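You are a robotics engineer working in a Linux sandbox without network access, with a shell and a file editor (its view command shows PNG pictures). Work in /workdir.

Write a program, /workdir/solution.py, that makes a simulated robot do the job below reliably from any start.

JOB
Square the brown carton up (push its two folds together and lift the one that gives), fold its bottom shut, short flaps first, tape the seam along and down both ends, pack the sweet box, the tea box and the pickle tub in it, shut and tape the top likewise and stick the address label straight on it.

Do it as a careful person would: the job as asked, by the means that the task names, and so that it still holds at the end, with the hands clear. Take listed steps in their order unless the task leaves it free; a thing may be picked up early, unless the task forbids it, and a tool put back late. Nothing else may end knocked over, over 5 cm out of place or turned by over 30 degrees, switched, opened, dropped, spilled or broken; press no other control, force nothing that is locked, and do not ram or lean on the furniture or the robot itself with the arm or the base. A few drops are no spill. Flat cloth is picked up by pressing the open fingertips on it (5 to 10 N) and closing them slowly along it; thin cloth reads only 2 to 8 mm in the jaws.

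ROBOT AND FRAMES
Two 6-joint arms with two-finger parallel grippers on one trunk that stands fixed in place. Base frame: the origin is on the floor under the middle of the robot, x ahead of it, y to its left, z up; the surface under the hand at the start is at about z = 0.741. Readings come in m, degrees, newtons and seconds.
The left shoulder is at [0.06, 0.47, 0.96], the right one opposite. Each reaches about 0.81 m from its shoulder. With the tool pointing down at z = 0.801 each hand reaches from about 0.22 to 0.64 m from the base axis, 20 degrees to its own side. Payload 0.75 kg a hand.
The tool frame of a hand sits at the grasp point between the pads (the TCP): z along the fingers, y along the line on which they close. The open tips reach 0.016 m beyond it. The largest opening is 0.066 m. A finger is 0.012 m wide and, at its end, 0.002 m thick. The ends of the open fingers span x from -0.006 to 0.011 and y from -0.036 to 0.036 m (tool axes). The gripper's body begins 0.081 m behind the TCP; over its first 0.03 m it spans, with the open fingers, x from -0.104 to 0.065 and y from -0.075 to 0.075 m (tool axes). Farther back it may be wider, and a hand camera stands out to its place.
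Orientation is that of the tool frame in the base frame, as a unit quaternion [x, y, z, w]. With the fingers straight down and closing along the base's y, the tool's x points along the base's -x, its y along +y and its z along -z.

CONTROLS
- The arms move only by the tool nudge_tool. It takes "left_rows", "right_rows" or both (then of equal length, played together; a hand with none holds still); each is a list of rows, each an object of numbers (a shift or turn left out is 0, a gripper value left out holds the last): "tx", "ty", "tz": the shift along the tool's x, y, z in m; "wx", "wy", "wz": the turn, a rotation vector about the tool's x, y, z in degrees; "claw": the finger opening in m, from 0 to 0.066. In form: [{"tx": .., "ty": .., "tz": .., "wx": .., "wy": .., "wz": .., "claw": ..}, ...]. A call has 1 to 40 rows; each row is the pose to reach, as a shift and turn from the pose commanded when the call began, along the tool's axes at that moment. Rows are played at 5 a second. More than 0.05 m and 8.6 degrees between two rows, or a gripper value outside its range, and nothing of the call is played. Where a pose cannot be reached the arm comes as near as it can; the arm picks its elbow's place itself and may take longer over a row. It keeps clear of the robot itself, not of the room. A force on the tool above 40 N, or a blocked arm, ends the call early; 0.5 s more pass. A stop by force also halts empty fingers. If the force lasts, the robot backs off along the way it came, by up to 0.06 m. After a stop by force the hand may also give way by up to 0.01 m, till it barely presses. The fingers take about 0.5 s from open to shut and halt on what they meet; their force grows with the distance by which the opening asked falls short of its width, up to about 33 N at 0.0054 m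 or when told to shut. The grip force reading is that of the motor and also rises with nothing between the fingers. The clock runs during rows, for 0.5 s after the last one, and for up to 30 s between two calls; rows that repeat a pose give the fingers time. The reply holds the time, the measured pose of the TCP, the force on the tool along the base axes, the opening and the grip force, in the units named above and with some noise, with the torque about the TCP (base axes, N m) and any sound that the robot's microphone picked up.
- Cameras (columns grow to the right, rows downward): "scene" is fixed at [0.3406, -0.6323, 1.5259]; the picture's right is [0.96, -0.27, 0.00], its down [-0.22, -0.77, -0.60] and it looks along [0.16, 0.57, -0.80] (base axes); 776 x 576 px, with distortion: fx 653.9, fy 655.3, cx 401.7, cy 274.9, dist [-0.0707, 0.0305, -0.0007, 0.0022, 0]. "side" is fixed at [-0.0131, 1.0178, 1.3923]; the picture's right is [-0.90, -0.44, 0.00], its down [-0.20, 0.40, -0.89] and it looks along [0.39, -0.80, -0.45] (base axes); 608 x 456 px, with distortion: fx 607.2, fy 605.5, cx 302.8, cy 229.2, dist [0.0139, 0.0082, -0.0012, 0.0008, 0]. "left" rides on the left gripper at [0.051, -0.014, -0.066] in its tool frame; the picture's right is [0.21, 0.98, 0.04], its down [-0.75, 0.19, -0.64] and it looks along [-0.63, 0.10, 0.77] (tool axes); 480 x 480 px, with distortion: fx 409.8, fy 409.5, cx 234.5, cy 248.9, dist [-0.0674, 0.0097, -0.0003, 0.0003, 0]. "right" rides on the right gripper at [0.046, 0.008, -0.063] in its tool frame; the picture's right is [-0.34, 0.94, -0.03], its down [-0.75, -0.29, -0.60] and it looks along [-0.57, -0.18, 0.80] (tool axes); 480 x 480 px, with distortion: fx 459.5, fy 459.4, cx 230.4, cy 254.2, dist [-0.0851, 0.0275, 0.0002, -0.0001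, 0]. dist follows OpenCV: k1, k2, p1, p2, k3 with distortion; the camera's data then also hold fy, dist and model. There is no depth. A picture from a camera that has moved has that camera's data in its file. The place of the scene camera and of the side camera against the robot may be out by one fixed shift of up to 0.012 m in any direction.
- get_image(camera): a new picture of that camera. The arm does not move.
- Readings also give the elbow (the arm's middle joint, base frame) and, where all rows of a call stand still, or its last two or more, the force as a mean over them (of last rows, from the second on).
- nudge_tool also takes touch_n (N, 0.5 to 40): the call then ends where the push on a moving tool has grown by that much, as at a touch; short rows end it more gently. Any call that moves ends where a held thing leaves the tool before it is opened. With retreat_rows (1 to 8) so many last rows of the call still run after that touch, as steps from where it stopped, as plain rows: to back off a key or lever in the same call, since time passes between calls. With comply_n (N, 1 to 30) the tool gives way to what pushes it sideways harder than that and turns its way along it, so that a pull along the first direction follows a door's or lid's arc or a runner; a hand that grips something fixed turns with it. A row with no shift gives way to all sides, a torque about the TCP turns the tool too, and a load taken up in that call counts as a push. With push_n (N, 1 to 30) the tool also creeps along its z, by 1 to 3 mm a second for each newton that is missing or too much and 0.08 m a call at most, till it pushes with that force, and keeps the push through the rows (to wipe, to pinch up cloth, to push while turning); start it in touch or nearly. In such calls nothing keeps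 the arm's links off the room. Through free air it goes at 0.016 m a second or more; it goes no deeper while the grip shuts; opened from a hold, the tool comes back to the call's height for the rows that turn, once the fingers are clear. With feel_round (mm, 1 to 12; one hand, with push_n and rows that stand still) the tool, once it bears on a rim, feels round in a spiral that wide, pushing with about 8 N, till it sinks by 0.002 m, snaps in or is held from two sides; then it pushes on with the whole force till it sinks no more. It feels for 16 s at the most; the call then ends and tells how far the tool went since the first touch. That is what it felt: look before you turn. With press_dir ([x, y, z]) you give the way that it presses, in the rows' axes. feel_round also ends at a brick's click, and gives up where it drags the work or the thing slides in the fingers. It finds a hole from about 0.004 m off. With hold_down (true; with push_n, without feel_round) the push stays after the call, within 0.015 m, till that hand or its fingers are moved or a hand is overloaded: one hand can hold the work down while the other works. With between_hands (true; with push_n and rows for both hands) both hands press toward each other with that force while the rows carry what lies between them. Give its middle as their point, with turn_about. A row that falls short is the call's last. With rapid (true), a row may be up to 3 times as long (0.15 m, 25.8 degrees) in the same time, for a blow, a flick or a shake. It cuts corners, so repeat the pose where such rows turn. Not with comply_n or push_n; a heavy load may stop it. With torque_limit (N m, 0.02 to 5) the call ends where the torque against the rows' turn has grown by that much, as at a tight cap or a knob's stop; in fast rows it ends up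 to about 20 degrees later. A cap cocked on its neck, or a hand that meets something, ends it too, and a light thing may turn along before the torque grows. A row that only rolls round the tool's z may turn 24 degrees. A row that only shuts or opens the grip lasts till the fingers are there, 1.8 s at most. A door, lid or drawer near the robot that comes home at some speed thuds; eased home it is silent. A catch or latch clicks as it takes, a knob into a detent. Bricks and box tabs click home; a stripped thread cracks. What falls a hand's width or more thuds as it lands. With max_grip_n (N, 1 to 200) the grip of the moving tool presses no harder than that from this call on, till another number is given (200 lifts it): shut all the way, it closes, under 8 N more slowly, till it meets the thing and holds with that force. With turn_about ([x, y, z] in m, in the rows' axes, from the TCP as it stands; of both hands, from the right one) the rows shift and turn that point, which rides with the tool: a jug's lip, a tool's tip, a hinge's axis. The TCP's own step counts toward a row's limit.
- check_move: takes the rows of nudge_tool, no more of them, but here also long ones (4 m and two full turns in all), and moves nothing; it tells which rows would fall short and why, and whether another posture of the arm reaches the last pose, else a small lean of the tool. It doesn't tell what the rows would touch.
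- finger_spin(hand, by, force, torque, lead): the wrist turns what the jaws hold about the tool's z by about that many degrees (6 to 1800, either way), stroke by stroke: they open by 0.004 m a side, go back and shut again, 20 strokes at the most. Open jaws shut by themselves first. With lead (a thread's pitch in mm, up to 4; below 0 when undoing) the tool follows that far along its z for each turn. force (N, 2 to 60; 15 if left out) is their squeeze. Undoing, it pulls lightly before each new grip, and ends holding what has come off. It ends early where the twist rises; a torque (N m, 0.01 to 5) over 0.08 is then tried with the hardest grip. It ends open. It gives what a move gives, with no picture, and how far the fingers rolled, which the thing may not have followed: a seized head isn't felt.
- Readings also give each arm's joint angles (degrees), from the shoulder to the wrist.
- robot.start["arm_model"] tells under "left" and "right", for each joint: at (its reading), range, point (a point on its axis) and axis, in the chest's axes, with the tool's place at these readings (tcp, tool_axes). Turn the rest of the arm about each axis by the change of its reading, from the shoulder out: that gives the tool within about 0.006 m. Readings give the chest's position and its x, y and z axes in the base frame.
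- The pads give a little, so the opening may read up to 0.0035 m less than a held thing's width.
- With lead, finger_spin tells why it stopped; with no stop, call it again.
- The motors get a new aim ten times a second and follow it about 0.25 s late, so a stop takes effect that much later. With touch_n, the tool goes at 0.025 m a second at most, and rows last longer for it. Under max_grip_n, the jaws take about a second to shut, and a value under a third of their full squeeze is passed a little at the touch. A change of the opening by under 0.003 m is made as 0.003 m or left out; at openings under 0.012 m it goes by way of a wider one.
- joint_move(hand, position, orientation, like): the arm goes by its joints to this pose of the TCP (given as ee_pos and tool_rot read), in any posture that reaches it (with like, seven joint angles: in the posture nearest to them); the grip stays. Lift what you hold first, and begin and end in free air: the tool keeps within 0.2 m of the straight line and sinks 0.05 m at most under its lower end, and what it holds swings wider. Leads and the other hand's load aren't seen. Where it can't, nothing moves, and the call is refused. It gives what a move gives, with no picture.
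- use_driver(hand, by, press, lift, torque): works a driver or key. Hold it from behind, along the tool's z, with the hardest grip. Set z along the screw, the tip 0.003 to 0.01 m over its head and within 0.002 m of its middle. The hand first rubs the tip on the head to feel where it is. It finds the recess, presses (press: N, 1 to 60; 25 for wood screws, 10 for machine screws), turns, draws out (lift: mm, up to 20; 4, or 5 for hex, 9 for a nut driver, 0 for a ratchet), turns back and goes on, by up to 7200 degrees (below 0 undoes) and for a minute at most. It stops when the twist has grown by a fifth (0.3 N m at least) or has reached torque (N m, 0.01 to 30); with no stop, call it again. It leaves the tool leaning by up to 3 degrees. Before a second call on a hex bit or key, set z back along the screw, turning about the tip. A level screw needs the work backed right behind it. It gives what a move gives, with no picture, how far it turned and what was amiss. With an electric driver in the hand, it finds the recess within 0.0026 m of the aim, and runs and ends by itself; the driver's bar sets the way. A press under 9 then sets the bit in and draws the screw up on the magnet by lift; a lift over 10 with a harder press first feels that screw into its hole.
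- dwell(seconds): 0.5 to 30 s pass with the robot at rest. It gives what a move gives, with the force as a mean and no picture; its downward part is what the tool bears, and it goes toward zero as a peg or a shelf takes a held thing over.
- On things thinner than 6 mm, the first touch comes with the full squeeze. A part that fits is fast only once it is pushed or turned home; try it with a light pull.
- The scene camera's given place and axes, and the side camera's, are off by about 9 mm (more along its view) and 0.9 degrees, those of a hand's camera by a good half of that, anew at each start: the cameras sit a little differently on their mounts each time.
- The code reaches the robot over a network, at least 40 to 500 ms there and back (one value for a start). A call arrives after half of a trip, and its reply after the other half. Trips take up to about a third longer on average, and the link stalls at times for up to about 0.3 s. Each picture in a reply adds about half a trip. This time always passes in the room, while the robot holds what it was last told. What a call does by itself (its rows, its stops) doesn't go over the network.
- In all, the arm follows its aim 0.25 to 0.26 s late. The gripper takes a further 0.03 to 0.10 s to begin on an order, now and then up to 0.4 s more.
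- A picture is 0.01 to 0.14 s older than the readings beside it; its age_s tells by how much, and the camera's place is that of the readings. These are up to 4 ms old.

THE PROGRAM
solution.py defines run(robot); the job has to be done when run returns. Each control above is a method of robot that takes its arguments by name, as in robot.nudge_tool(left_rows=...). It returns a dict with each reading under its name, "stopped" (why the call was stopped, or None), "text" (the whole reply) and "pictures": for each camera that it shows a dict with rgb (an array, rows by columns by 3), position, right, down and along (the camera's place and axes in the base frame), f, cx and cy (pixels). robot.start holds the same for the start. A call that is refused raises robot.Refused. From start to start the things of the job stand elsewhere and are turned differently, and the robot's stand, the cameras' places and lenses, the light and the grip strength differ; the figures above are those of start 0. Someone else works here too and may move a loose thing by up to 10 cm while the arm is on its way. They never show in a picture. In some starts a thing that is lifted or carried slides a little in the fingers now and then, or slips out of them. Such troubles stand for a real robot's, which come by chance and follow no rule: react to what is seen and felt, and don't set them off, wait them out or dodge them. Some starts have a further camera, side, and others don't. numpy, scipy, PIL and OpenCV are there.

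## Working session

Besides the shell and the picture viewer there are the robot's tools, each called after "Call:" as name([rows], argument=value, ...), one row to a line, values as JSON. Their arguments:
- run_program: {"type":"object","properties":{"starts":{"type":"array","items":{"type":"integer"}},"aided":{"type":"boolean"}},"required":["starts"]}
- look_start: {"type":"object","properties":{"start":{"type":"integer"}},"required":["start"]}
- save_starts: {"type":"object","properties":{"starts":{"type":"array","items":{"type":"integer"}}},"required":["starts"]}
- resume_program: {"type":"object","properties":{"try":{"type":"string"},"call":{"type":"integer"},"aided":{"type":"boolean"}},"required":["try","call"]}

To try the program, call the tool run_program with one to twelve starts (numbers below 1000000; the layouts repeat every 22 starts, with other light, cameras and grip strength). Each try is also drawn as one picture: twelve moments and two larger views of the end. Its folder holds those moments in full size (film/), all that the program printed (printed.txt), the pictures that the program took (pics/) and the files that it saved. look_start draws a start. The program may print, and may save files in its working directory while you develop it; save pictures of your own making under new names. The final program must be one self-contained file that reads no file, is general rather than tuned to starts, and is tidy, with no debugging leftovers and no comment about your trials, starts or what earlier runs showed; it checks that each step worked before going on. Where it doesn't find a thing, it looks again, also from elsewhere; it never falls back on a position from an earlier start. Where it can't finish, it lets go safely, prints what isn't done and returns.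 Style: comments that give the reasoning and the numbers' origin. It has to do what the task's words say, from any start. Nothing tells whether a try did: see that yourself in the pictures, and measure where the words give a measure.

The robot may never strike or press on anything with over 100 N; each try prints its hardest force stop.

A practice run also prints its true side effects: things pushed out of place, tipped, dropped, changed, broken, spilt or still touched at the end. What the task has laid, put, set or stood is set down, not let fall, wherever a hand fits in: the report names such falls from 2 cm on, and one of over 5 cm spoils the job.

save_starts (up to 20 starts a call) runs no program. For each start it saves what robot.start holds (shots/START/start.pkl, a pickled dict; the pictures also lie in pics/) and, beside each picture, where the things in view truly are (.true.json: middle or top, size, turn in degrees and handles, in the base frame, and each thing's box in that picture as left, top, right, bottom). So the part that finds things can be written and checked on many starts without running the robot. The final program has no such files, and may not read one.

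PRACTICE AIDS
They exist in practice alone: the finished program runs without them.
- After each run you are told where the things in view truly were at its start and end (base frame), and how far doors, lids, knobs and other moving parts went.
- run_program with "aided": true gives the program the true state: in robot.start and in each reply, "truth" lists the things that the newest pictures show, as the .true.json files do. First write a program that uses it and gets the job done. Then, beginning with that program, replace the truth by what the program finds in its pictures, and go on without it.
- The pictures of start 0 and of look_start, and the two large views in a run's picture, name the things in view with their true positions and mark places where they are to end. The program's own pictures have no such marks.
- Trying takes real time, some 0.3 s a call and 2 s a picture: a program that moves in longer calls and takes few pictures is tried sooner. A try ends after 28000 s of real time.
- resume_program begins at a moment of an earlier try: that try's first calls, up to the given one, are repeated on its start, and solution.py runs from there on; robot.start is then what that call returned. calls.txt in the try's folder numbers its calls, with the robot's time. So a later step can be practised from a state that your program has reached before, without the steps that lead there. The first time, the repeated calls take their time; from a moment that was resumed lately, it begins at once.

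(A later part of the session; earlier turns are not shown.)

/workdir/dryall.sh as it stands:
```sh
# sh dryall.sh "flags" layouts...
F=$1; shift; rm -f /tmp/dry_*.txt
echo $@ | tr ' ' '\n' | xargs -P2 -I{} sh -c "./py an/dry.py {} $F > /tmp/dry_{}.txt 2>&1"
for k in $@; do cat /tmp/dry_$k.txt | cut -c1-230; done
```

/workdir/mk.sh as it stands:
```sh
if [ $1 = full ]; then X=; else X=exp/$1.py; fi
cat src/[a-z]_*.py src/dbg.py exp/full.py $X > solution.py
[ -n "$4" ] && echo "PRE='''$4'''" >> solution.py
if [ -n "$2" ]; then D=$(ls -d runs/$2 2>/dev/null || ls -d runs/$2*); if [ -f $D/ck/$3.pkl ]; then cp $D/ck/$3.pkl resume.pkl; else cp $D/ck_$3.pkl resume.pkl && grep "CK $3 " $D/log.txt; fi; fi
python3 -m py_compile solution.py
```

```bash
cd /workdir && cat src/h_job.py
```

```text
# ======================================================================== the job

class Job:
    def __init__(self, robot):
        self.body = Body(robot)
        self.bench = Bench(self.body)
        self.plan = Plan(self.bench)
        self.left, self.right = self.body.arms
        self.gun_shift = Pose()         # how far the robot has moved the tape gun from where it lay
        self.folding = True             # whether the upper short flaps may have been bent
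        self.tacked = False             # whether tape holds the upper flaps down
        self.aside = 0.                 # how far beside the seam the gun is aimed
        self.label_manner = None        # how the hand has taken the label

    def steps(self):
        """What is to be done, in order."""
        sweets, tea, tub = self.bench.goods
        return [('finding the things', self.bench.survey), ('planning where to work', self.prepare), ('making room', self.clear),
                ('opening the carton', self.open_carton), ('squaring it up', self.square), ('setting it in place', self.set_in_place),
                ('shutting the bottom', self.shut), ('taping the bottom', self.tape),
                ('turning the carton over', self.turn_over), ('spreading its top flaps', self.splay),
                ('packing the sweet box', lambda: self.pack(sweets, 1)), ('packing the tea box', lambda: self.pack(tea, -1)),
                ('packing the pickle tub', lambda: self.pack(tub, 0)), ('setting it in place', self.set_in_place),
                ('shutting the top', self.shut), ('taping the top', self.tape), ('sticking the label on', self.stick_label)]

    def work(self):
        undone = [name for name, _ in itertools.dropwhile(lambda step: self.accomplish(*step), self.steps())]
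        if self.bench.gun.pose and not self.accomplish('tidying up', self.tidy_up):
            undone.append('tidying up')
        print('Not done: ' + ', '.join(undone) if undone else 'The carton is packed, taped and labelled.')

    def accomplish(self, name, step):
        """Whether the step gets done. If it fails, for whatever reason, it is begun anew from the state that it has left."""
        for attempt in range(4):
            try:
                if attempt and self.bench.carton:
                    self.look_again()
                step()
                return True
            except Exception as trouble:
                print(f'Trouble with {name}: {trouble}')
                self.let_go()
        return False

    def let_go(self):
        """Draw both hands out of the work, put back what they carry and park them."""
        arms = sorted(self.body.arms, key=lambda arm: bool(arm.holding))
        for arm in arms[::-1]:
            if not arm.idle:
                self.withdraw(arm)
        for arm in arms:
            with suppress(Failed):
                if arm.holding and arm.holding.home:
                    self.put_back(arm)
                self.body.park(arm)

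    def look_again(self):
        """Find the carton in whatever shape it may have by now."""
        bench, arms, carton = self.bench, self.body.arms, self.bench.carton
        if not carton.stands:
            if bench.watch(arms, .03, corners=(2, 40)).corner < GIVEN:
                bench.carton.corner = FLAT.corner
        elif self.tacked:
            bench.watch(arms, .03)
        else:
            short = np.arange(4, 85, 16) if self.folding else ()
            flaps = {key: [min(carton.flaps[key], DOWN - SPRING), *angles]
                     for key, angles in zip(carton.upper_flaps[::-1], [np.arange(-44, 53, 16)] * 2 + [short] * 2)}
            bench.watch(arms, .03, corners=(90, 90) if carton.upper == TOP else (12, 96), flaps=flaps)

    def prepare(self):
        self.persist(self.bench.gun, self.right, self.ready_gun)
        self.plan.make()

    def approach(self, thing, move):
        """Go to the second pose of the move that `move()` gives for the thing's place. Gives the move's poses.

        Someone may move the thing while the hand is on its way, so it looks from both poses.
        """
        bench, body, stayed = self.bench, self.body, False
        for _ in range(5):
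            before, arm = thing.pose, getattr(self, move().hand)
            way, = body.begin(move())
            sure = bench.confirm(thing, bench.sight.picture(arm)) or stayed
            if sure and norm(thing.pose.p - before.p) < .012:
                way = [thing.pose @ before.inv() @ pose for pose in way]
                body.move(arm, way[1], step=.018)
                if sure := stayed or bench.lies_still(thing, bench.sight.picture(arm)):
                    return way
                body.move(arm, way[0])
            if not sure:
                bench.seek(thing, arm)
            stayed = not sure and norm(thing.pose.p - before.p) < .012
        raise Failed(f'the {thing.name} is not where it seems to be')

    def grasp(self, arm, thing, hold, width, **options):
        """Go the last of the way to the hold and shut the jaws, which should then stand that wide."""
        body = self.body
        body.settle(arm)
        with suppress(Stopped):
            body.move(arm, hold, step=.012)
        if norm(arm.pose.p - hold.p) > .009:
            raise Missed(f'the fingers came down on the {thing.name}')
        body.settle(arm)
        if abs(body.grip(arm, 0., **options) - width) > .2 * width:
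            raise Missed(f'the jaws missed the {thing.name}')
        arm.carry(thing)

    def set_down(self, arm, low):
        """Lower what the hand holds till it bears at the hand's pose `low`, and let go."""
        body = self.body
        body.move(arm, lifted(low, .012), step=.014)
        body.settle(arm)
        with suppress(Stopped):
            body.move(arm, lifted(low, -.002), step=.005)
        if arm.pose.p[2] > low.p[2] + .015:
            raise Failed(f'the {arm.holding.name} has caught on something')
        arm.carry(False)
        body.grip(arm, min(arm.width + .02, OPEN), max_grip_n=200)

    def put_back(self, arm):
        thing = arm.holding
        pose, (over, low, *away) = thing.home
        self.body.begin(Move(arm.hand, arm.width, [(0, [over, low])], touches=['table'], least=-.01))
        self.set_down(arm, low)
        self.bench.enter(thing, pose)
        self.body.move(arm, away)
        thing.home, arm.idle = None, True

    def withdraw(self, arm):
        """Draw the hand back and up as far as the arm can. Unless it carries something, it opens a little first."""
        arm.idle = True
        with suppress(Failed):
            self.body.move(arm, arm.pose)
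            if not arm.holding:
                self.body.grip(arm, min(arm.width + .025, OPEN), max_grip_n=200)
        for back, up in ((.03, 0), (.015, .05)):
            with suppress(Failed):
                self.body.move(arm, lifted(arm.aim.back(back), up), step=.012)

    def regain(self, thing, arm, trouble):
        """The hand has missed the thing or lost it. It backs off and looks for it."""
        print(f'{trouble}; trying again')
        self.withdraw(arm)
        self.bench.seek(thing, arm)

    def persist(self, thing, arm, action):
        for _ in range(3):
            try:
                return action()
            except Missed as trouble:
                self.regain(thing, arm, trouble)
        return action()

    # -------------------------------------------------------------------- the goods

    def take(self, good, arm, dip):
        body = self.body
        above, over, hold = self.approach(good, lambda: taking(good, good.pose, arm.hand, dip, LEANS))
        self.grasp(arm, good, hold, good.size[1], max_grip_n=GENTLE)
        good.size[:2] *= (arm.width + .001) / good.size[1]
        good.home = good.pose, (over, hold, over, above)
        arm.carry(good, good.boxes(good_hold(good, dip).inv()))
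        del body.things[good.name]
        body.move(arm, [over, above])

    def put_aside(self, good, arm, suits):
        """Move the good to a free spot that suits; False if this arm cannot."""
        bench, body = self.bench, self.body
        others = body.solids(without=['table', good.name])
        room = np.minimum(np.minimum(self.plan.keep_out.distance(bench.places + .03 * UP), others.distance(bench.places)), .085)
        places = bench.places[np.argsort(.05 * np.linalg.norm(bench.places - good.pose.p, axis=1) - room)]
        spots = [placed(p, azimuth(p - shoulder('left')) + turn) for p in places for turn in (0, 35, -35, 70)]
        spots = [spot for spot in spots if others.distance(skin_of(good.boxes(spot))).min() > .028
                 and (bench.table.inv() @ skin_of(good.boxes(spot)))[:, 0].min() > .01]
        for dip in filter(lambda dip: self.body.can(taking(good, good.pose, arm.hand, dip, LEANS)), TAKING_DIPS):
            for spot in filter(lambda spot: suits(good, spot) and self.body.can(taking(good, spot, arm.hand, dip)), spots):
                try:
                    self.take(good, arm, dip)
                    (above, over, low), = body.begin(taking(good, spot, arm.hand, dip))
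                    body.move(arm, over)
                    self.set_down(arm, low)
                    bench.enter(good, spot)
                    body.move(arm, [over, above])
                    arm.idle = True
                except Missed as trouble:
                    self.regain(good, arm, trouble)
                return True
        return False

    def clear(self):
        """Put the goods where they are out of the way and the left hand can take them for packing."""
        def in_reach(good, pose):
            return self.body.can(taking(good, pose, 'left', TAKING_DIPS[1]))

        for _ in range(10):
            waiting = [good for good in self.bench.goods if not self.plan.at_hand(good, good.pose)]
            if not (any(self.put_aside(good, self.left, self.plan.at_hand) for good in waiting)
                    or any(self.put_aside(good, self.right, in_reach) for good in waiting if not in_reach(good, good.pose))):
                return

    def pack(self, good, place):
        self.persist(good, self.left, lambda: self.put_in(good, place))

    def put_in(self, good, place):
        body, bench, arm, lid = self.body, self.bench, self.left, self.bench.carton.lid
        if bench.carton.covers(good.pose.p):
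            return
        dip = body.choose(packing(lid, good, place), alone=True)[2]
        self.take(good, arm, dip)
        (high, over, low), _ = body.begin(packing(lid, good, place, [dip]))
        body.move(arm, over, step=.018)
        self.set_down(arm, low)
        good.pose = low @ good_hold(good, dip).inv()
        body.move(arm, [low.back(.025), over, high], step=.015)
        if not bench.packed(good):
            raise Missed(f'the {good.name} is not to be seen in the carton')

    # -------------------------------------------------------------------- squaring up

    def drag(self):
        body, bench, flat = self.body, self.bench, self.bench.carton
        ways = {arm: body.begin(dragging(flat, self.plan.flat, arm.hand))[0] for arm in body.arms}
        body.move_both({arm: [way[1], arm.pressing(way[1], -10 * UP)] for arm, way in ways.items()}, step=.012)
        body.move_both({arm: [arm.pressing(b, 3 * unit(b.p - a.p + 1e-6) - 10 * UP) for a, b in zip(way[1:-2], way[2:-1])]
                        for arm, way in ways.items()}, step=.012)
        body.move_both({arm: way[-2:] for arm, way in ways.items()})
        bench.enter_carton(flat.at(sliding(flat, self.plan.flat)[-1]))
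        bench.watch([self.right], .03, corners=(2, 40) if flat.corner > GIVEN else None)

    def squeeze(self, higher):
        """Push the folds together and lift the right one.

        It gives only if the push passes between the two layers; 4 mm above or below, it clamps them
        shut. So the right hand first feels for the table, and takes its height from there.
        """
        body, left, right, flat = self.body, self.left, self.right, self.bench.carton
        along = flat.pose.R[:, 0]
        (_, before, *arc), tip = body.begin(popping(flat))
        (_, stop), = body.begin(stopping(flat))
        ground = lifted(before, self.bench.height - min((before @ corner)[2] for corner in (FRONT_TIP, REAR_TIP)))
        body.move_both({left: [lifted(stop, .008)], right: [lifted(ground, .008)]})
        body.settle(left, right)
        body.move_both({left: [left.pressing(stop, -10 * UP)], right: [right.pressing(ground, -8 * UP)]}, step=.008)
        higher += np.clip(right.pose.p[2] - ground.p[2], -.004, .005)
        body.move(right, lifted(before, higher))
        pushes = [push * unit(flat.edge(0) - pose @ tip) for pose, (_, push) in zip(arc, GIVING)]
        with suppress(Stopped):
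            body.creep(right, lifted(arc[0], higher).shifted(-.01 * along), 4)
            body.move_both({right: [right.pressing(lifted(pose, higher), push, tip) for pose, push in zip(arc, pushes)],
                            left: [left.pressing(stop, -.6 * level(push) - 10 * UP) for push in pushes]}, step=.007)
        body.move_both({right: [right.pose, right.pose.shifted(.05 * along - .02 * UP)], left: [left.pose] * 2}, step=.01)
        body.move_both({right: [right.aim.shifted(.02 * along + .06 * UP)], left: [left.aim.shifted(.06 * UP - .015 * along)]})
        left.idle = right.idle = True

    def open_carton(self):
        """Drag the carton to where it can be squeezed, and squeeze it till it gives. If it slides off meanwhile, it is dragged back."""
        def handy(flat):
            if flat.corner > GIVEN:
                return any(self.body.can(lifting(flat, self.plan.bend)) for lifting in (raising, rearing))
            return lies_at(flat, self.plan.flat)

        for higher in (0, .002, -.002, .004, 0):
            for _ in range(2):
                if not handy(self.bench.carton):
                    self.drag()
            if self.bench.carton.corner > GIVEN:
                return
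            self.squeeze(higher)
            self.look_again()
        raise Failed('the carton does not give')

    def grip_card(self, arm):
        if self.body.grip(arm, 0.) < .0015:
            raise Failed('the carton is not in the jaws')

    def rear(self):
        """The lower finger lifts the fold while the jaws close. They squeeze the tube flat, but it opens again when they let go."""
        body, right, spot = self.body, self.right, self.plan.bend
        (_, before, take, pinch, *way, low, away), = body.begin(rearing(self.bench.carton, spot))
        body.move(right, [before, take], step=.015)
        body.play({right: [take.toward(pinch, t) for t in np.linspace(0, 1, 8)]}, {right: np.linspace(.036, .014, 8)})
        self.grip_card(right)
        body.move(right, way, step=.015, turn=6, rest=3)
        body.move(right, low, step=.006)
        self.bench.enter_carton(bent(lifted(spot, -.006), OPENED))
        body.play({right: [low] * 10}, {right: np.linspace(.012, .046, 10)})
        body.move(right, away, step=.012)
< truncated lines 291-438 >
...]
        self.fold(left, way[1:], [closing_force(lid, EY, f, out, max(rests[2], 20)) for f, out in long_fold(rest)], right.aim, 1)
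        body.move(left, left.pressing(hold, -14 * UP))
        if not right.idle:
            body.move(right, [right.pose, right.pose.back(.12)])
        lid, rests = self.watch_flaps([right], DOWN, DOWN, DOWN, [rests[3]])
        _, y, z = lid.inv() @ left.pose @ FRONT_TIP
        if not .01 < y < .04 or abs(z) > .012:
            raise Failed('the left hand does not hold the far long flap down')

        way, = body.begin(near_long(lid, rests[3]))
        self.fold(right, way[1:], [closing_force(lid, -EY, f, out, rests[3]) for f, out in long_fold(rests[3])], hold, 14)
        body.move(right, right.pressing(way[-1], -14 * UP))

        # The left hand, tilted so that its free finger clears the near flap's edge, opens across the seam and holds both flaps.
        toward = np.sign(hold.R[:, 1] @ lid.R[:, 1])
        stages = [(0, 5), (0, 10)] + [(w, 10) for w in np.linspace(.012, .048, 6)] + [(.048, 10), (.048, 5), (.048, 0), (.048, 0)]
        rows = []
        for k, (opening, tilt) in enumerate(stages):
            tip = FRONT_TIP + EY * toward * opening / 2
            pose = with_tip(hold @ FRONT_TIP, rot(lid.R[:, 0], -tilt) @ hold.R, tip)
            rows.append(left.pressing(pose, -14 * UP, tip) if k < 9 else left.pressing(pose, -22 * UP, FRONT_TIP))
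        try:
            body.play({left: rows}, {left: [opening for opening, _ in stages]})
        except Stopped:
            body.move(left, rows[-1], claw=.048, rest=3)
        body.move(right, [right.pose, right.pose.back(.08)])
        lid, _ = self.watch_flaps([right], DOWN, DOWN, DOWN, DOWN)
        tips = np.array([lid.inv() @ left.pose @ (FRONT_TIP + EY * side * left.width / 2) for side in (-1, 1)])
        if tips[:, 1].min() > -.004 or tips[:, 1].max() < .004 or np.abs(tips[:, 2]).max() > .012:
            raise Failed('the left hand does not hold both long flaps down')

    # -------------------------------------------------------------------- taping

    def shift_gun(self, change):
        """Slide the gun to a pose that is given in its own axes."""
        body, gun, right = self.body, self.bench.gun, self.right
        way, = body.begin(shifting_gun(gun.pose, gun.pose @ change))
        self.grasp(right, gun, way[1], HANDLE)
        body.move(right, way[2:-1], step=.008, turn=4)
        right.carry(False)
        body.grip(right, .048)
        self.bench.enter(gun, gun.pose @ change)
        self.gun_shift = self.gun_shift @ change
        body.move(right, way[-1])
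        self.bench.seek(gun, right)

    def ready_gun(self):
        """Where the wrist cannot turn to the handle's heading, or the trunk is in the way, the gun is first turned a little."""
        gun, others = self.bench.gun, self.body.solids(without=['table', 'tape gun'])
        changes = sorted(itertools.product((0, .02, -.02, .04), (0, .02, -.02, .04, -.04), range(-50, 51, 5)), key=lambda c: norm(c * np.array([600, 600, 1])))

        def handy(pose, play):
            return all(self.body.can(taking_gun(pose @ placed((0, 0, 0), turn))) for turn in np.arange(-play, play + 1, 2))

        def suits(change):
            points = skin_of(gun.boxes(gun.pose @ change))
            return others.distance(points).min() > .01 and handy(gun.pose @ change, 6)

        for _ in range(3):
            if handy(gun.pose, 2):
                return
            self.bench.seek(gun, self.right)
            for change in filter(suits, (placed((x, y, 0), turn) for x, y, turn in changes)):
                if self.body.can(shifting_gun(gun.pose, gun.pose @ change)):
                    self.shift_gun(change)
                    break

    def take_gun(self):
        body, gun, right = self.body, self.bench.gun, self.right
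        self.ready_gun()
        above, before, hold, over = self.approach(gun, lambda: taking_gun(gun.pose))
        self.grasp(right, gun, hold, HANDLE)
        gun.home = gun.home or (gun.pose, (over, hold, before, above))
        right.carry(gun, gun.boxes(GUN_HOLD.inv()), (4., GUN_HOLD.inv() @ [.02, 0, .029]))
        del body.things[gun.name]
        body.move(right, over, step=.015)

    def tidy_up(self):
        """The gun goes back as near to where it lay as the hand can bring it."""
        def restore():
            changes = (Pose().toward(self.gun_shift.inv(), share) for share in np.linspace(1, .2, 9))
            for change in itertools.islice((c for c in changes if self.body.can(shifting_gun(gun.pose, gun.pose @ c))), 1):
                self.shift_gun(change)

        gun = self.bench.gun
        if norm(self.gun_shift.p) > .025 or self.gun_shift.angle_to(Pose()) > 18:
            self.bench.seek(gun, self.right)
            self.persist(gun, self.right, restore)
        for arm in self.body.arms:
            self.body.park(arm)

    def roll(self, *stations, step=.007):
        """Each station is the roller's x and z over the seam, the gun's slope, and the push along x and z. Gives where the roller is."""
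        right, lid, roller = self.right, self.bench.carton.lid @ Pose(self.aside * EY), GUN_HOLD.inv() @ ROLLER
        self.body.move(right, [right.pressing(rolling(lid, x, z, slope), lid.R @ [fx, 0, fz], roller) for x, z, slope, fx, fz in stations], step=step, turn=4)
        at = lid.inv() @ right.pose @ roller
        if norm(at[::2] - stations[-1][:2]) > .03 + .0015 * norm(stations[-1][3:]):
            raise Failed('the tape gun has caught on something')
        return at

    def aim_gun(self):
        """The gun sits a little differently in the jaws each time. The left hand's camera looks along the seam and shows where the roller is."""
        self.roll((*HOVER, 88, 0, 0), step=.012)
        self.body.settle(self.right)
        self.bench.sight.picture(self.left)
        self.roll((WALL + .016, HOVER[1], 85, 0, 0), step=.012)

    def begin_strip(self, far):
        """Up the far wall and along a third of the seam.

        The tape takes hold under about 10 N. Unrolling it takes about 4 N and, on bare card, is heard as a rip.
        """
        body, roll = self.body, self.roll
        roll((WALL + .018, -TAIL - .006, far, 0, 0), (WALL + .012, -TAIL - .004, far, 0, 0), step=.012)
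        body.settle(self.right)
        # The roller rises as it comes in: rolled back over its own start, the tape would snap.
        roll((WALL, -TAIL, far, -11, 1), step=.005)
        roll((WALL, -.03, far, -11, 2), (WALL, -.008, far, -11, 3), step=.01)
        # The roller has to be clear of the edge before it goes on, or it would push the carton along.
        over = ROOF + .007
        over += max(ROOF + .003 - roll((WALL, .002, far, -5, 4), (WALL - .002, over, 90, -2, 4))[2], 0)
        body.heard = ''
        roll((WALL - .002, over, 90, -2, 4), (END - .008, over, 85, -4, 2), (END - .016, ROOF, 85, -4, -7), (.04, ROOF, 85, -4, -8))
        roll((.04, ROOF, 85, 0, -10))
        if not (self.tacked or body.heard.endswith('rip')):
            raise Failed('the tape does not run along the seam')

    def end_strip(self, near):
        """On along the seam and down the near wall; there the gun is tilted so that its blade cuts."""
        body, roll = self.body, self.roll
        roll((.03, ROOF, 85, -4, -8), (-.07, ROOF, 60, -4, -8), (.008 - END, ROOF, 38, -4, -8))
        # Again the roller has to be clear of the edge, but only just: drawn far out, the tape tears.
        over, flat = WALL + .002, near - 5
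        over += np.clip(roll((-WALL, ROOF, 30, -4, -1), (-over, .006, flat, -3, -1))[0] + WALL + .003, -.004, .02)
        deep = roll((-over, .006, flat, -3, -1), (-over, -.003, flat, 0, -4), (-WALL, -.006, flat, 10, -3), (-WALL, -.016, flat, 10, -1), step=.005)[0] + WALL
        # The push turns the gun in the jaws. Then the roller seems to be in the wall, and it is lower than it seems.
        low = np.clip(deep, .003, .014) - TAIL
        roll((-WALL, low, near, 10, -1), step=.008)
        body.heard = ''
        for higher, slope in ((0, 46), (0, 54), (.002, 60), (.009, 54), (.011, 64), (.016, 70)):
            roll((-WALL, low + higher, slope, 10, -1))
            if body.heard.endswith('snap'):
                roll((-WALL - .03, low + higher, slope, 0, 0), (-WALL - .045, -.02, 50, 0, 0), step=.012)
                return
        raise Failed('the tape is not cut')

    def lift_off(self, arm, distance=.07):
        self.body.move(arm, [arm.pose, arm.pose.back(distance)], step=.015)
        arm.idle = True

    def steady(self):
        (_, hold), = self.body.begin(steadying(self.bench.carton.lid), .015)
        self.body.move(self.left, [hold, self.left.pressing(hold, -18 * UP)], step=.01)

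    def lay_strip(self):
        """Fetch the gun, run it over the seam and put it back; False if the strip was broken off.

        Each strip starts from a fresh grip, as the gun creeps in the jaws.
        """
        body, left, right, lid, whole = self.body, self.left, self.right, self.bench.carton.lid, False
        self.take_gun()
        if left.idle:
            if not self.tacked:
                raise Failed('the flaps are no longer held down')
            self.steady()
        try:
            _, far, near = body.begin(taping(lid, self.bench.gun), .02, alone=True)
            self.aim_gun()
            self.begin_strip(far)
            if not self.tacked:
                # That much tape holds the flaps. The left hand makes way and holds the carton from the side.
                self.tacked = True
                self.lift_off(left)
                self.steady()
            self.end_strip(near)
            whole = True
        except Failed as trouble:
            if not right.holding:
                raise
            print(trouble)
            outward = lid.R[:, 0] * np.sign((lid.inv() @ right.pose @ GUN_HOLD.inv() @ ROLLER)[0])
            with suppress(OutOfReach, Stopped):
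                body.move(right, [right.pose, right.pose.shifted(.025 * outward + .01 * UP)], step=.01)
                body.move(right, lifted(right.aim, .04), step=.01)
        if self.tacked:
            self.lift_off(left)
            body.park(left)
        self.put_back(right)
        return whole

    def tape(self):
        """If the strip is not seen to be whole, another one is laid over it, a little to one side."""
        bench, strips = self.bench, 0
        if self.left.idle and not self.tacked:
            self.shut()
        for self.aside in (0, -.006, .006, 0):
            strips += self.persist(bench.gun, self.right, self.lay_strip)
            bench.watch([arm for arm in self.body.arms if arm.idle])
            if self.tacked and bench.taped():
                return
            if strips == 3:
                print('Three strips have been laid, yet the pictures do not show tape everywhere.')
                return
        raise Failed('the tape does not cover the seam and both ends')

    # -------------------------------------------------------------------- turning over

    def turn_over(self):
        body, bench, goal = self.body, self.bench, standing(self.plan.fill, upper=TOP)
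        if bench.carton.upper == TOP:
            return
        plans = {arm: body.begin(turning(bench.carton, goal, arm.hand)) for arm in body.arms}
        body.move_both({arm: [way[1].shifted(-.006 * inward[0])] for arm, (way, inward) in plans.items()})
        body.settle(*body.arms)
        squeezing = {arm: [arm.pressing(pose, 10 * n) for pose, n in zip(way[1:], inward)] for arm, (way, inward) in plans.items()}
        body.move_both({arm: way[:1] for arm, way in squeezing.items()}, step=.004)
        body.move_both({arm: way[1:-1] for arm, way in squeezing.items()}, step=.012)
        body.move_both({arm: way[-1:] for arm, way in squeezing.items()}, step=.005)
        body.move_both({arm: [arm.pose, way[-1]] for arm, (way, _) in plans.items()}, step=.008)
        self.folding = self.tacked = False
        bench.enter_carton(goal)
        bench.watch(body.arms)

    def splay(self):
        """Bend both long flaps outward, each against the other, so that the gripper fits in."""
        body, lid = self.body, self.bench.carton.lid
        for _ in range(3):
            ways = {arm: body.begin(splaying(lid, arm.hand))[0] for arm in body.arms}
            body.move_both({arm: way[1:2] for arm, way in ways.items()})
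            body.move_both({arm: [arm.pressing(pose, folding_force(lid, EY * SIDE[arm.hand], min(f, 0), .058)) for pose, f in zip(way[1:], SPLAY)]
                            for arm, way in ways.items()}, step=.008)
            body.move_both({arm: [arm.pose, lifted(arm.pose, .09)] for arm in body.arms}, step=.012)
            lid, rests = self.watch_flaps(body.arms, 0, 0, [-45, 0], [-45, 0])
            if max(rests[2:]) < -25:
                return
        raise Failed('the long flaps do not stay spread')

    # -------------------------------------------------------------------- the label

    def press_label(self, x):
        (_, press), = self.body.begin(pressing_lid(self.bench.carton.lid, 'right', x, LABEL_SIDE, .03, (75, 68, 60, 52, 44)), .015)
        self.body.move(self.right, [press, self.right.pressing(press, -10 * UP)], step=.008, rest=2)

    def take_label(self):
        body, left, label = self.body, self.left, self.bench.label
        self.bench.seek(label, left)
        (_, pinch, peeled), *manner = body.begin(taking_label(label, self.bench.carton.lid, body.can), .02)
        body.settle(left)
        body.move(left, pinch, step=.008)
        body.settle(left)
        body.grip(left, 0.)
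        self.label_manner = manner
        left.carry(label, [Box(pinch.inv() @ label.pose, (-.057, .057), (-.038, .038), label.size[2] + np.array([-.03, .005]))])
        body.move(left, peeled, step=.006)
        body.move(left, lifted(peeled, .04), step=.012)

    def lay_label(self):
        """The right hand holds the label's far end down while the left draws its lower finger off the glue."""
        body, left, lid = self.body, self.left, self.bench.carton.lid
        (_, *way, off, away), = body.begin(laying_label(lid, *self.label_manner), .015)
        body.settle(left)
        body.move(left, way, step=.006)
        left.carry(False)
        self.press_label(.03)
        body.move(left, lifted(way[-1], .006), claw=.012, rest=3)
        body.move(left, off, step=.005)
        body.move(left, away, step=.012)
        body.park(left)
        self.lift_off(self.right, .03)

    def stick_label(self):
        if not self.label_manner:
            self.take_label()
        if self.left.holding:
            self.lay_label()
        for x in (0, -.033):
            self.press_label(x)
            self.lift_off(self.right, .03)
        if not self.bench.labelled():
            self.label_manner = None
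            raise Failed('the label is not to be seen on the lid')


def run(robot):
    Job(robot).work()
```

```bash
cd /workdir && sed -n 288,440p src/h_job.py
```

```text
        self.bench.enter_carton(bent(lifted(spot, -.006), OPENED))
        body.play({right: [low] * 10}, {right: np.linspace(.012, .046, 10)})
        body.move(right, away, step=.012)
        self.bench.watch(body.arms, .03, corners=(4, 30))

    def square(self):
        """Stand the tube up, bend it past square since the creases spring back, and fold in a short flap that keeps it square."""
        body, bench, right, spot = self.body, self.bench, self.right, self.plan.bend
        if not bench.carton.stands:
            self.open_carton()
            if not body.can(raising(bench.carton, spot)):
                self.rear()
        corner = bench.carton.corner if bench.carton.stands else OPENED
        if corner > SQUARISH and bench.carton.flaps[LEFT, BOTTOM] > CREASED:
            return
        way, hold = body.begin(raising(bench.carton, spot, corner))
        body.move(right, way[1:3])
        self.grip_card(right)
        body.move(right, way[3:11], rest=3)
        body.move(right, way[11], step=.008)
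        bench.enter_carton(bent(spot, corner))
        if corner < SQUARISH and not any(self.bend(hold) for _ in range(3)):
            raise Failed('the tube does not stay open')
        if not any(self.crease() for _ in range(3)):
            raise Failed('the first short flap does not stay in')
        body.grip(right, .03)
        body.move(right, lifted(right.aim.back(.03), .012))
        bench.watch(body.arms, corners=(80, 96), flaps={(LEFT, BOTTOM): (50, 34, 18)})

    def bend(self, hold):
        body, bench, left, right, spot = self.body, self.bench, self.left, self.right, self.plan.bend
        first = bench.enter_carton(bent(spot, bench.carton.corner))
        body.move(right, first.flap(BACK, BOTTOM) @ hold, step=.012)
        _, manner = body.begin(bending(spot, first.corner))
        for corners, gap in ((np.linspace(first.corner, OVERBENT, 12), 0), (np.linspace(150, 75, 6), .025)):
            tubes = [bent(spot, corner) for corner in corners]
            body.move_both({left: [pushing_wall(tube, *manner, gap) for tube in tubes],
                            right: [tube.flap(BACK, BOTTOM) @ hold for tube in tubes]}, step=.015)
        body.move(left, left.aim.back(.04))
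        # The tube has turned in the jaws, so they let it settle on the table and take it anew.
        tube = bench.enter_carton(bent(lifted(spot, -.006), 84))
        body.move(right, lifted(tube.flap(BACK, BOTTOM) @ hold, -.003))
        body.grip(right, .024)
        tube = bench.watch([left], .03, corners=(12, 92))
        body.move(right, tube.flap(BACK, BOTTOM) @ hold, step=.008)
        self.grip_card(right)
        return tube.corner > SQUARISH

    def crease(self):
        body, bench, left, right, tube = self.body, self.bench, self.left, self.right, self.bench.carton
        square, hold = tube.at(tube.wall(BACK) @ Carton(Pose(), 90.).wall(BACK).inv(), 90.), right.aim
        lid = placed(square.lid.p, azimuth(square.pose.R[:, 0]))
        way, = body.begin(creasing(lid))
        body.settle(left)
        self.fold(left, way[1:], [.8 * folding_force(lid, -EX, f, .058) for f in FOLD], hold, 0)
        body.move_both({left: [way[-1].shifted(lid.R @ [-.07, 0, .07])], right: [hold]})
        bench.enter_carton(square)
        return bench.watch([left], corners=(80, 96), flaps={(LEFT, BOTTOM): (50, 34, 18, 0)}).flaps[LEFT, BOTTOM] > CREASED

    def set_in_place(self):
        body, bench, carton = self.body, self.bench, self.bench.carton
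        if carton.upper == BOTTOM:
            goal, arm, walls, lift = standing(self.plan.bottom, carton.corner), self.right, (FRONT, BACK), .014
        else:
            goal, arm, walls, lift = standing(self.plan.top, upper=TOP), self.left, (LEFT,), 0
        way, = body.begin(carrying(carton, goal, arm.hand, walls, lift))
        body.move(arm, way[1], step=.015)
        self.grip_card(arm)
        body.move(arm, way[2:5], step=.015, turn=6)
        body.grip(arm, .03)
        body.move(arm, way[5])
        bench.enter_carton(carton.at(goal.pose))

    # -------------------------------------------------------------------- shutting

    def note_flaps(self, *angles):
        """Note the angles of the upper flaps: near and far short, far and near long."""
        carton = self.bench.carton
        carton.flaps.update(zip(carton.upper_flaps, angles))
        self.bench.enter_carton(carton)

    def watch_flaps(self, arms, *angles):
        """Look at the standing carton. Gives its lid and the angles of its upper flaps.

        Each angle is given as a number where it is known, and else as a list of those that are likely.
        """
        self.note_flaps(*(np.ravel(angle)[0] for angle in angles))
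        keys = self.bench.carton.upper_flaps
        unsure = {key: angle for key, angle in zip(keys, angles) if np.ndim(angle)}
        carton = self.bench.watch(arms, corners=(80, 96) if unsure and self.bench.carton.upper == BOTTOM else (90, 90), flaps=unsure)
        return carton.lid, [carton.flaps[key] for key in keys]

    def fold(self, arm, way, forces, hold, down, tip=TIP):
        """One hand folds a flap while the other, at `hold`, presses the carton down and takes up the sideways push."""
        other = self.body.other(arm)
        self.body.move_both({arm: [arm.pressing(pose, force, tip) for pose, force in zip(way, forces)],
                             other: [other.pressing(hold, -down * UP - .75 * level(force)) for force in forces]}, step=.008)

    def sink(self, arm, height):
        """Press springy flaps harder or less hard, till the hand stands at that height."""
        for _ in range(4):
            if abs(arm.pose.p[2] - height) > .004:
                self.body.move(arm, lifted(arm.aim, np.clip(height - arm.pose.p[2], -.01, .01)), step=.005, rest=2)

    def shut(self):
        """Short flaps first. The flaps spring back, so one hand always holds down what has been folded.

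        If the hands have had to let go, the far long flap may still lean in so far that it keeps the short ones down.
        """
        near, *others = (self.bench.carton.flaps[key] for key in self.bench.carton.upper_flaps)
        lid, rests = self.watch_flaps(self.body.arms, [near, near - 15, near + 15], *([angle] for angle in others))
        self.folding = True
        if rests[2] < 35:
            self.shut_short(lid, rests)
            lid, rests = self.watch_flaps([self.left], DOWN, DOWN, [rests[2]], [rests[3]])
            rests[2] = self.wring(lid, rests[2])
        self.shut_long(lid, rests)

    def shut_short(self, lid, rests):
        body, left, right = self.body, self.left, self.right
        far, near = body.begin(far_short(lid))[0], body.begin(near_short(lid))[0]
        stop = far[1].shifted(lid.R @ [.002, 0, -.036])
        body.move(right, [far[1].shifted(.012 * lid.R[:, 0]), stop.shifted(.006 * lid.R[:, 0])], step=.015)
        body.settle(left, right)
        self.fold(left, near[1:], [closing_force(lid, -EX, f, .052, rests[0]) for f in FOLD], stop, 0)
        body.move_both({left: [left.pressing(near[-1], -14 * UP)] * 2, right: [p.shifted(.006 * lid.R[:, 0]) for p in (stop, far[1])]}, step=.012)
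        self.fold(right, far[1:-1], [closing_force(lid, EX, f, .065, rests[1]) for f in FOLD[:-1]], near[-1], 14, outer_tip(stop.R, lid.R[:, 0]))
        body.move(right, [right.pressing(lifted(far[-1], .003), -5 * UP), right.pressing(far[-1], -8 * UP)], step=.005)
        # A centimetre deep: any higher and the long flap jams on the short ones, much deeper and it meets the hand.
        self.sink(right, far[-1].p[2] - .008)
        body.move_both({left: [lifted(near[-1], .015), near[-1].shifted(lid.R @ [-.09, 0, .03])],
                        right: [right.pressing(right.aim, -5 * UP)] * 2})
        self.sink(right, far[-1].p[2] - .01)

    def wring(self, lid, rest):
        body, left = self.body, self.left
        way, = body.begin(wringing(lid, rest), .015)
        body.move(left, way[1], step=.015)
        body.settle(left)
        body.grip(left, 0.)
        body.move(left, way[2:-1], step=.01)
        body.grip(left, .024)
        body.move(left, way[-1])
        self.note_flaps(DOWN, DOWN, wrung(rest))
        return wrung(rest)

    def shut_long(self, lid, rests):
        body, left, right = self.body, self.left, self.right
        rest = min(rests[2], 35)
        way, = body.begin(far_long(lid, rest), .015)
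        hold = way[-1]
        self.fold(left, way[1:], [closing_force(lid, EY, f, out, max(rests[2], 20)) for f, out in long_fold(rest)], right.aim, 1)
        body.move(left, left.pressing(hold, -14 * UP))
```

```bash
cd /workdir && time sh dryall.sh "" 0 1 3 5 6 9 12 13 14 16 17 18 19 21 2>&1 | tail -60
```

```text
0 OK bottom [433,-60,-32] bend [433,-60,-65] flat [473,-160,-72] fill [393,20,-10] top [433,-40,-25] | t=881 n=398 cpu=25
1 OK bottom [400,-60,-25] bend [400,-80,-65] flat [420,-166,-72] fill [360,-40,5] top [400,-40,-25] | t=822 n=367 cpu=17
3 OK bottom [400,-60,-25] bend [400,-60,-65] flat [420,-120,-72] fill [380,-20,5] top [400,-40,-25] | t=876 n=394 cpu=20
5 OK bottom [408,-60,-25] bend [428,-60,-65] flat [468,-120,-72] fill [388,0,-2] top [428,-40,-25] | t=857 n=384 cpu=26
6 OK bottom [400,-60,-25] bend [400,-60,-65] flat [440,-160,-72] fill [360,-20,-2] top [400,-40,-25] | t=917 n=416 cpu=22
9 OK bottom [454,-100,-32] bend [454,-60,-65] flat [512,-184,-87] fill [414,20,5] top [454,-40,-32] | t=866 n=389 cpu=22
12 OK bottom [443,-80,-32] bend [443,-60,-65] flat [463,-140,-72] fill [403,20,-2] top [463,-40,-32] | t=901 n=409 cpu=22
13 OK bottom [441,-80,-32] bend [461,-60,-65] flat [481,-160,-72] fill [401,20,-2] top [461,-40,-32] | t=876 n=395 cpu=30
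14 OK bottom [400,-60,-25] bend [400,-60,-65] flat [440,-120,-72] fill [380,-20,5] top [400,-40,-25] | t=888 n=400 cpu=19
16 OK bottom [400,-60,-25] bend [400,-80,-65] flat [440,-160,-72] fill [360,-40,5] top [400,-40,-25] | t=927 n=423 cpu=18
17 OK bottom [392,-60,-25] bend [412,-60,-65] flat [452,-120,-72] fill [392,0,-2] top [412,-40,-25] | t=885 n=399 cpu=18
18 OK bottom [400,-60,-25] bend [380,-60,-65] flat [440,-20,-72] fill [380,-20,5] top [400,-40,-25] | t=879 n=396 cpu=27
19 OK bottom [422,-60,-32] bend [422,-60,-65] flat [462,-140,-72] fill [382,0,-2] top [422,-40,-25] | t=883 n=398 cpu=23
21 OK bottom [431,-60,-32] bend [411,-80,-65] flat [451,-120,-64] fill [391,0,-10] top [431,-40,-25] | t=924 n=422 cpu=53
real	3m18.480s
user	5m43.799s
sys	0m0.592s
```

```bash
cd /workdir && rm -f resume.pkl; sh mk.sh full && cat exp/full.py && cat src/dbg.py | head -130
```

```text
MAKE=Job
STOP=None; PRE=''
def truth_carton(T):
    T={n[13:]:t for n,t in T.items() if n.startswith('brown carton')}; N=('front','right','back','left')
    w=next((90+f*(T[f'{n} wall']['now']-90) for n,f in(('left',1),('right',1),('back',-1)) if f'{n} wall' in T),None)
    if w is None: return None
    c=Carton(Pose(),w); A=[];B=[]
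    for k,n in enumerate(N):
        t=T.get(n+' wall' if k else '')
        if t: A.append(c.wall(k).p); B.append(t['centre'])
        for e,en in((-1,'bottom'),(1,'top')):
            t=T.get(f'{n} {en} flap'); c.flaps[k,e]=t['now'] if t else np.nan
            if t: A.append(c.flap_box(k,e).pose.p); B.append(t['centre'])
    A,B=np.array(A),np.array(B); R=Rotation.align_vectors(B-B.mean(0),A-A.mean(0))[0].as_matrix()
    c.pose=Pose(B.mean(0)-R@A.mean(0),R); return c
def merged(views):
    T={}
    for v in views: T.update(v.truth)
    return T
_picture=Sight.picture
def picture(self,arm=None):
    v=_picture(self,arm); v.n=SPY.n; v.truth=dict(SPY.now); return v
Sight.picture=picture
def gauge(): return getattr(JOB,'G',Pose())
_track=Bench.track
def track(self,views,shift=.015,corners=None,flaps=None):
    last=self.carton; t0=time.time(); c=_track(self,views,shift,corners,flaps); t=truth_carton(merged(views))
    os.makedirs('tr',exist_ok=True); pickle.dump(([v.n for v in views],[(v.rgb,v.told,v.q,v.arm and v.arm.hand,v.focal,v.centre,v.dist,v.pose,v.robot) for v in views],last,(shift,corners,flaps),t,gauge(),c),open(f'tr/{SPY.n}.pkl','wb'))
    s=f'track #{SPY.n} v{len(views)} {time.time()-t0:.0f}s share {self.share:.2f}'
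    if c: s+=f' moved {I((c.middle-last.middle)*1e3)} {wrap(azimuth(c.pose.R[:,0])-azimuth(last.pose.R[:,0]),180):.0f} corner {c.corner:.0f} flaps {I([c.flaps[k] for k in flaps or {}])}'
    if t:
        e=c or last; e=e.at(gauge()@e.pose); up=abs(e.pose.R[2,1])>.5
        s+=f' | ERR {I((e.middle-t.middle)*1e3)} {wrap(azimuth(e.pose.R[:,0])-azimuth(t.pose.R[:,0]),180):.1f} true corner {t.corner:.0f} tilt {np.degrees(np.arccos(min(1,abs(t.pose.R[2,1 if up else 2])))):.0f} flaps '+str([round(t.flaps[t.facing(-e.wall(k[0]).R[:,2])],0) for k in flaps or {}]).replace('.0','').replace(' ','')
    say(s); return c
Bench.track=track
def report(tag,thing,views,ok):
    t=merged(views).get({'tape gun':'red tape gun'}.get(thing.name,thing.name)); s=f'{tag} #{SPY.n} {thing.name} {ok}'
    if t and ok and hasattr(JOB,'G'):
        p=gauge()@thing.pose; s+=f' ERR {I((p.p-t["centre"])[:2]*1e3)} {wrap(azimuth(p.R[:,0])-t["yaw"]-90*(thing.name=="address label"),thing.period):.0f}'
        if norm((p.p-t["centre"])[:2])<.004 and (thing.period<90 or abs(wrap(azimuth(p.R[:,0])-t["yaw"]-90*(thing.name=="address label"),thing.period))<3): return ok
    if hasattr(JOB,'G') or not ok: say(s)
    return ok
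_spot=Bench.spot; Bench.spot=lambda s,thing,views,bar=0:_spot(s,thing,views,1) if bar else report('spot',thing,views,_spot(s,thing,views))
_confirm=Bench.confirm; Bench.confirm=lambda s,thing,view:report('confirm',thing,[view],_confirm(s,thing,view))
def main(job):
    steps=job.steps()+[('tidying up',job.tidy_up)]; exec(PRE,globals(),dict(job=job,body=job.body,bench=job.bench,left=job.left,right=job.right))
    for k in range(getattr(job,'k',0),STOP or len(steps)):
        job.k=k; checkpoint(job,f's{k}'); say('--',steps[k][0])
        if not job.accomplish(*steps[k]): say('EXC gave up'); break
        if k==0:
            t=truth_carton(SPY.T)
            if t: job.G=t.pose@job.bench.carton.pose.inv(); say('gauge',I((job.G@job.bench.carton.middle-job.bench.carton.middle)*1e3),round(azimuth(job.G.R[:,0]),1))
            class V: truth=SPY.T
            for g in(*job.bench.goods,job.bench.gun,job.bench.label): report('survey',g,[V],True)
        if k==1: job.plan.swept=[]; say(' '.join(f'{n} {I([*s.p[:2]*1e3,azimuth(s.R[:,0])])}' for n,s in vars(job.plan).items() if isinstance(s,Pose)))
_taped=Bench.taped
def taped(s):
    s.contrast=[]; ok=_taped(s); say('taped',SPY.n,ok,*[' '.join(I(np.nan_to_num(v,nan=-9)*10).replace('-90','_') for v in f)+' |' for f in s.contrast]); return ok
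Bench.taped=taped
def print(*a):
    import traceback,sys; e=sys.exc_info(); more=''
    if e[1]: tb=traceback.extract_tb(e[2]); more='| '+'>'.join(x.name for x in tb[1:] if x.name in Job.__dict__)+' '+str([x.line[:70] for x in tb if x.name in Job.__dict__][-1:])+('' if isinstance(e[1],Failed) else ' BUG '+repr(e[1])+tb[-1].line)
    say('PRINT',SPY.n,re.sub(r'; the commanded pose.*|\(the readings are from after the stop\)','',' '.join(map(str,a)))[:170],more)
Carton.facing=lambda s,d:(min(range(4),key=lambda k:s.wall(k).R[:,2]@d),s.upper)
Job.label_manner=None; Job.aside=0
_share=Sight.share
def share(s,view,colour,points):
    v=_share(s,view,colour,points); say('share',SPY.n,colour,round(v,2),view.sees(points).sum(),len(points),'False' if v<.6 else ''); return v
Sight.share=share
_packed=Bench.packed
def packed(s,good):
    v=_packed(s,good); say('packed',SPY.n,good.name,v); return v
Bench.packed=packed


# ---- development only
import pickle, os, time, copy
LOG=open('log.txt','w')
def say(*a): LOG.write(' '.join(map(str,a))+'\n'); LOG.flush()
def I(v): return str(np.round(v).astype(int).tolist()).replace(' ','')
CAL0={'left':[-0.09,0.02,0.19,0.56,0.13,-2.86,-8.57,0.21,6.25,-0.09,0.04,0.03,2.84,0.75,2.34,-0.08,0.21,0.06],
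'right':[0.28,-0.13,0.06,-2.52,-0.42,4.32,5.52,-3.94,-2.94,0.1,-0.03,0.05,-1.08,3.73,2.43,0.1,0.57,0.19]}
def cal0(h):
    z=np.array(CAL0[h]); return np.r_[np.radians(z[:6]),z[12:15]/1e3-[0,0,.001],np.radians(z[15:18]),z[6:9]/1e3,np.radians(z[9:12])]
class Spy:
    def __init__(s,robot,n=0,truth=None):
        s.r=robot; s.start=robot.start; s.Refused=robot.Refused; s.n=n; s.log=[]; s.T=dict(truth or {}); s.now={}; s.body=None; s.eat(robot.start,'start',{})
    def eat(s,r,kind,kw):
        s.now={t['name']:t for t in r.get('truth') or []}; s.T.update(s.now)
        if kind=='get_image':
            os.makedirs('p',exist_ok=True)
            for c,p in r['pictures'].items():
                if 'mock' not in os.getcwd(): cv2.imwrite(f'p/{s.n:03d}_{c}.png',p['rgb'][...,::-1])
        elif kind!='start':
            extra=[l for l in r['text'].split('\n') if not l.startswith(('time:','left_','right_','chest')) and not any(k in l for k in('allow a turn','stops so far'))]
            if extra: say('TEXT',s.n,extra)
        s.log.append(dict(n=s.n,kind=kind,kw=kw,reply=r,errors=[a.errors.copy() for a in s.body.arms] if s.body else None))
    def __getattr__(s,name):
        if name.startswith('__'): raise AttributeError(name)
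        def call(**kw):
            try: r=getattr(s.r,name)(**kw)
            except s.Refused as e:
                say('REFUSED',name,str(e)[:200]); raise
            s.n+=1; s.eat(r,name,kw); return r
        return call
    def carton(s,tag=''):
        c=s.T['brown carton']; g=lambda n:(lambda v:'?' if v is None else round(v))(s.now.get('brown carton '+n,{}).get('now'))
        say(f"{tag} #{s.n} C{I(np.array(c['centre'])*1e3)} yaw {c.get('yaw')} tilt {c.get('tilt')} wall {s.wall()} botLRFB {[g(n+' bottom flap') for n in('left','right','front','back')]} top {[g(n+' top flap') for n in('left','right','front','back')]}".replace("'","").replace(', ',','))
    def wall(s):
        for n,f in(('left',1),('right',1),('back',-1)):
            if f'brown carton {n} wall' in s.now: return round(90+f*(s.now[f'brown carton {n} wall']['now']-90),1)
def show(tag,*arms):
    for a in arms: say(f"{tag} #{SPY.n} {a.hand[0]} e={I((a.pose.p-a.aim.p)*1e3)} er={I(np.degrees(to_vec(a.pose.R@a.aim.R.T)))} F={I(a.force)} w={a.width}")
def checkpoint(job,name):
    b=getattr(job,'body',job); r=b.robot; b.robot=None
    pickle.dump((SPY.n,SPY.T,job),open(f'ck_{name}.pkl','wb')); b.robot=r; say(f'== CK {name} #{SPY.n} t={b.reply["time"]}')
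def begin(robot,make):
    global SPY
    import sys,types
    m=sys.modules.get(Pose.__module__) or sys.modules.setdefault(Pose.__module__,types.ModuleType(Pose.__module__))
    for k,v in list(globals().items()):
        if isinstance(v,type) and v.__module__==Pose.__module__: setattr(m,k,v)
    if robot.start.get('time')==0:
        SPY=Spy(robot); job=make(SPY)
    else:
        n,T,job=unp('/workdir/resume.pkl'); SPY=Spy(robot,n,T); getattr(job,'body',job).robot=SPY
    SPY.body=getattr(job,'body',job)
    return job
def tbox(t,grow=0):
    h=np.array(t['size'])/2+grow; return [Box(placed(t['centre'],t['yaw']),*zip(-h,h))]
def world0(b):
    for a in b.arms: a.errors=cal0(a.hand); a.take_stock()
    b.things={n:tbox(SPY.T[n]) for n in('sweet box','tea box','pickle tub')}
    b.things['table']=[Box(Pose(),(.15,1.2),(-1,1),(.6,.741))]
    b.things['feeder']=[Box(placed((.62,.147,.741),-93),(-.06,.06),(-.075,.07),(0,.076))]
    b.things['leaflet']=[Box(placed((.83,-.214,.741),-93),(-.21,.21),(-.1,.1),(0,.265))]
    b.things['gun']=[x.moved(placed((.468,-.494,.770),21)) for x in GUN_BOXES]
GUN_BOXES=[Box(Pose(),(-.153,-.02),(-.027,-.007),(-.017,.017)),*[Box(placed((.036,.01,0),y),(-.053,.053),(-.021,.021),(-.029,.026)) for y in(0,45,90,135)],Box(Pose(),(.09,.153),(-.062,.02),(-.029,.029))]
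def run(robot):
    global JOB
    t0=time.time(); JOB=job=begin(robot,MAKE)
    try: main(job)
    except Exception:
        import traceback,sys; e=sys.exc_info(); tb=traceback.extract_tb(e[2]); say('EXC',SPY.n,repr(e[1]),'>'.join(x.name for x in tb[2:]),'|',[x.line[:150] for x in tb if x.name in Job.__dict__][-1:],'' if isinstance(e[1],Failed) else tb[-1].line)
    finally:
        pickle.dump(SPY.log,open('log.pkl','wb')); say('real',round(time.time()-t0))
MAKE=Body
def true_carton(b,look=True):
    if look: b.robot.get_image(camera='scene')
    T={n[13:]:t for n,t in SPY.now.items() if n.startswith('brown carton')}; N=('front','right','back','left')
    c=Carton(Pose(),SPY.wall()); A=[];B=[]
    for k,n in enumerate(N):
        t=T.get(n+' wall' if k else '')
        if t: A.append(c.wall(k).p); B.append(t['centre'])
        for e,en in((-1,'bottom'),(1,'top')):
            t=T.get(f'{n} {en} flap'); c.flaps[k,e]=SPY.T.get(f'brown carton {n} {en} flap',{'now':0})['now']
            if t: A.append(c.flap_box(k,e).pose.p); B.append(t['centre'])
    A,B=np.array(A),np.array(B); R=Rotation.align_vectors(B-B.mean(0),A-A.mean(0))[0].as_matrix()
    c.pose=Pose(B.mean(0)-R@A.mean(0),R); err=abs(c.pose@A-B).max()
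    if err>.002: say('model err',err)
    b.things['carton']=c.boxes(); b.c=c
    return c
class Unp(pickle.Unpickler):
    def find_class(s,m,n): return globals()[n] if m in('<run_path>','__main__','builtins') and n in globals() else super().find_class(m,n)
def unp(f): return Unp(open(f,'rb')).load()
_begin=Body.begin
def begin_why(self,m,*a,**k):
    try: return _begin(self,m,*a,**k)
    except NoRoom as e:
        import sys
        if not QUIET and sys._getframe(1).f_code.co_name!='look': say('WHY',e); why(self,m,k.get('alone'))
        raise
QUIET=False
def why(b,m,alone=False,ignored=()):
    out=[]; arm=getattr(b,m.hand); load=skin_of(m.load); far=Solids([Box(Pose(),(9,10),(9,10),(9,10))])
    S={n:Solids(v) for n,v in {**b.things,'trunk':TRUNK,**({} if alone else {'other':b.other(arm).boxes()})}.items() if n not in (*m.ignores,*ignored)}
    for j,o in enumerate(m.options):
        poses=between(o[1],.04,12.)
        for f in(0,1):
            path=arm.follow(poses,f)
            if path is None:
                n=next(n for n in range(len(poses)) if arm.follow(poses[max(n-1,0):n+1],f) is None); q=arm.solve(poses[n],f)
                out.append((-1+n/len(poses)*.5,f'opt{j} f{f} reach {n}/{len(poses)} p={I(poses[n].p*1e3)} q={None if q is None else I(np.degrees(q))}'))
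            else:
                g,n,name=min((arm.clearance(q,m.opening,s,far if name in m.touches else s,load),n,name) for n,q in enumerate(path) for name,s in S.items())
                out.append((g,f'opt{j} f{f} gap {g:.3f} to {name} at {n}/{len(poses)} p={I(poses[n].p*1e3)}'))
    for _,t in sorted(out)[::-1][:1]: say('WHY',arm.hand,t)
Body.begin=begin_why
def row(tag,*arms):
    c=SPY.T['brown carton']; g=lambda n:(lambda v:'?' if v is None else round(v))(SPY.now.get('brown carton '+n,{}).get('now'))
    say(f"{tag} #{SPY.n} "+' '.join(f"{a.hand[0]} e{I((a.pose.p-a.aim.p)*1e3)} F{I(a.force)}" for a in arms)+f" C{I(np.array(c['centre'])*1e3)} y{c.get('yaw'):.0f} t{c.get('tilt')} w{SPY.wall()} {[g(n+f' {ROWEND} flap') for n in('left','right','front','back')]}".replace("'","").replace(', ',','))
ROWEND='bottom'
_note=Body.note
JOB=None
def note_ck(self,reply):
    ok=_note(self,reply)
    if JOB is not None and 'mock' not in os.getcwd():
        os.makedirs('ck',exist_ok=True); r=self.robot; self.robot=None; pickle.dump((SPY.n,SPY.T,JOB),open(f'ck/{SPY.n}.pkl','wb')); self.robot=r
    return ok
Body.note=note_ck
Arm.grasp=0.; Job.gun_shift=Pose()
Job.gun_way=None; Thing.middle=np.array([-.02,0,.04])
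```

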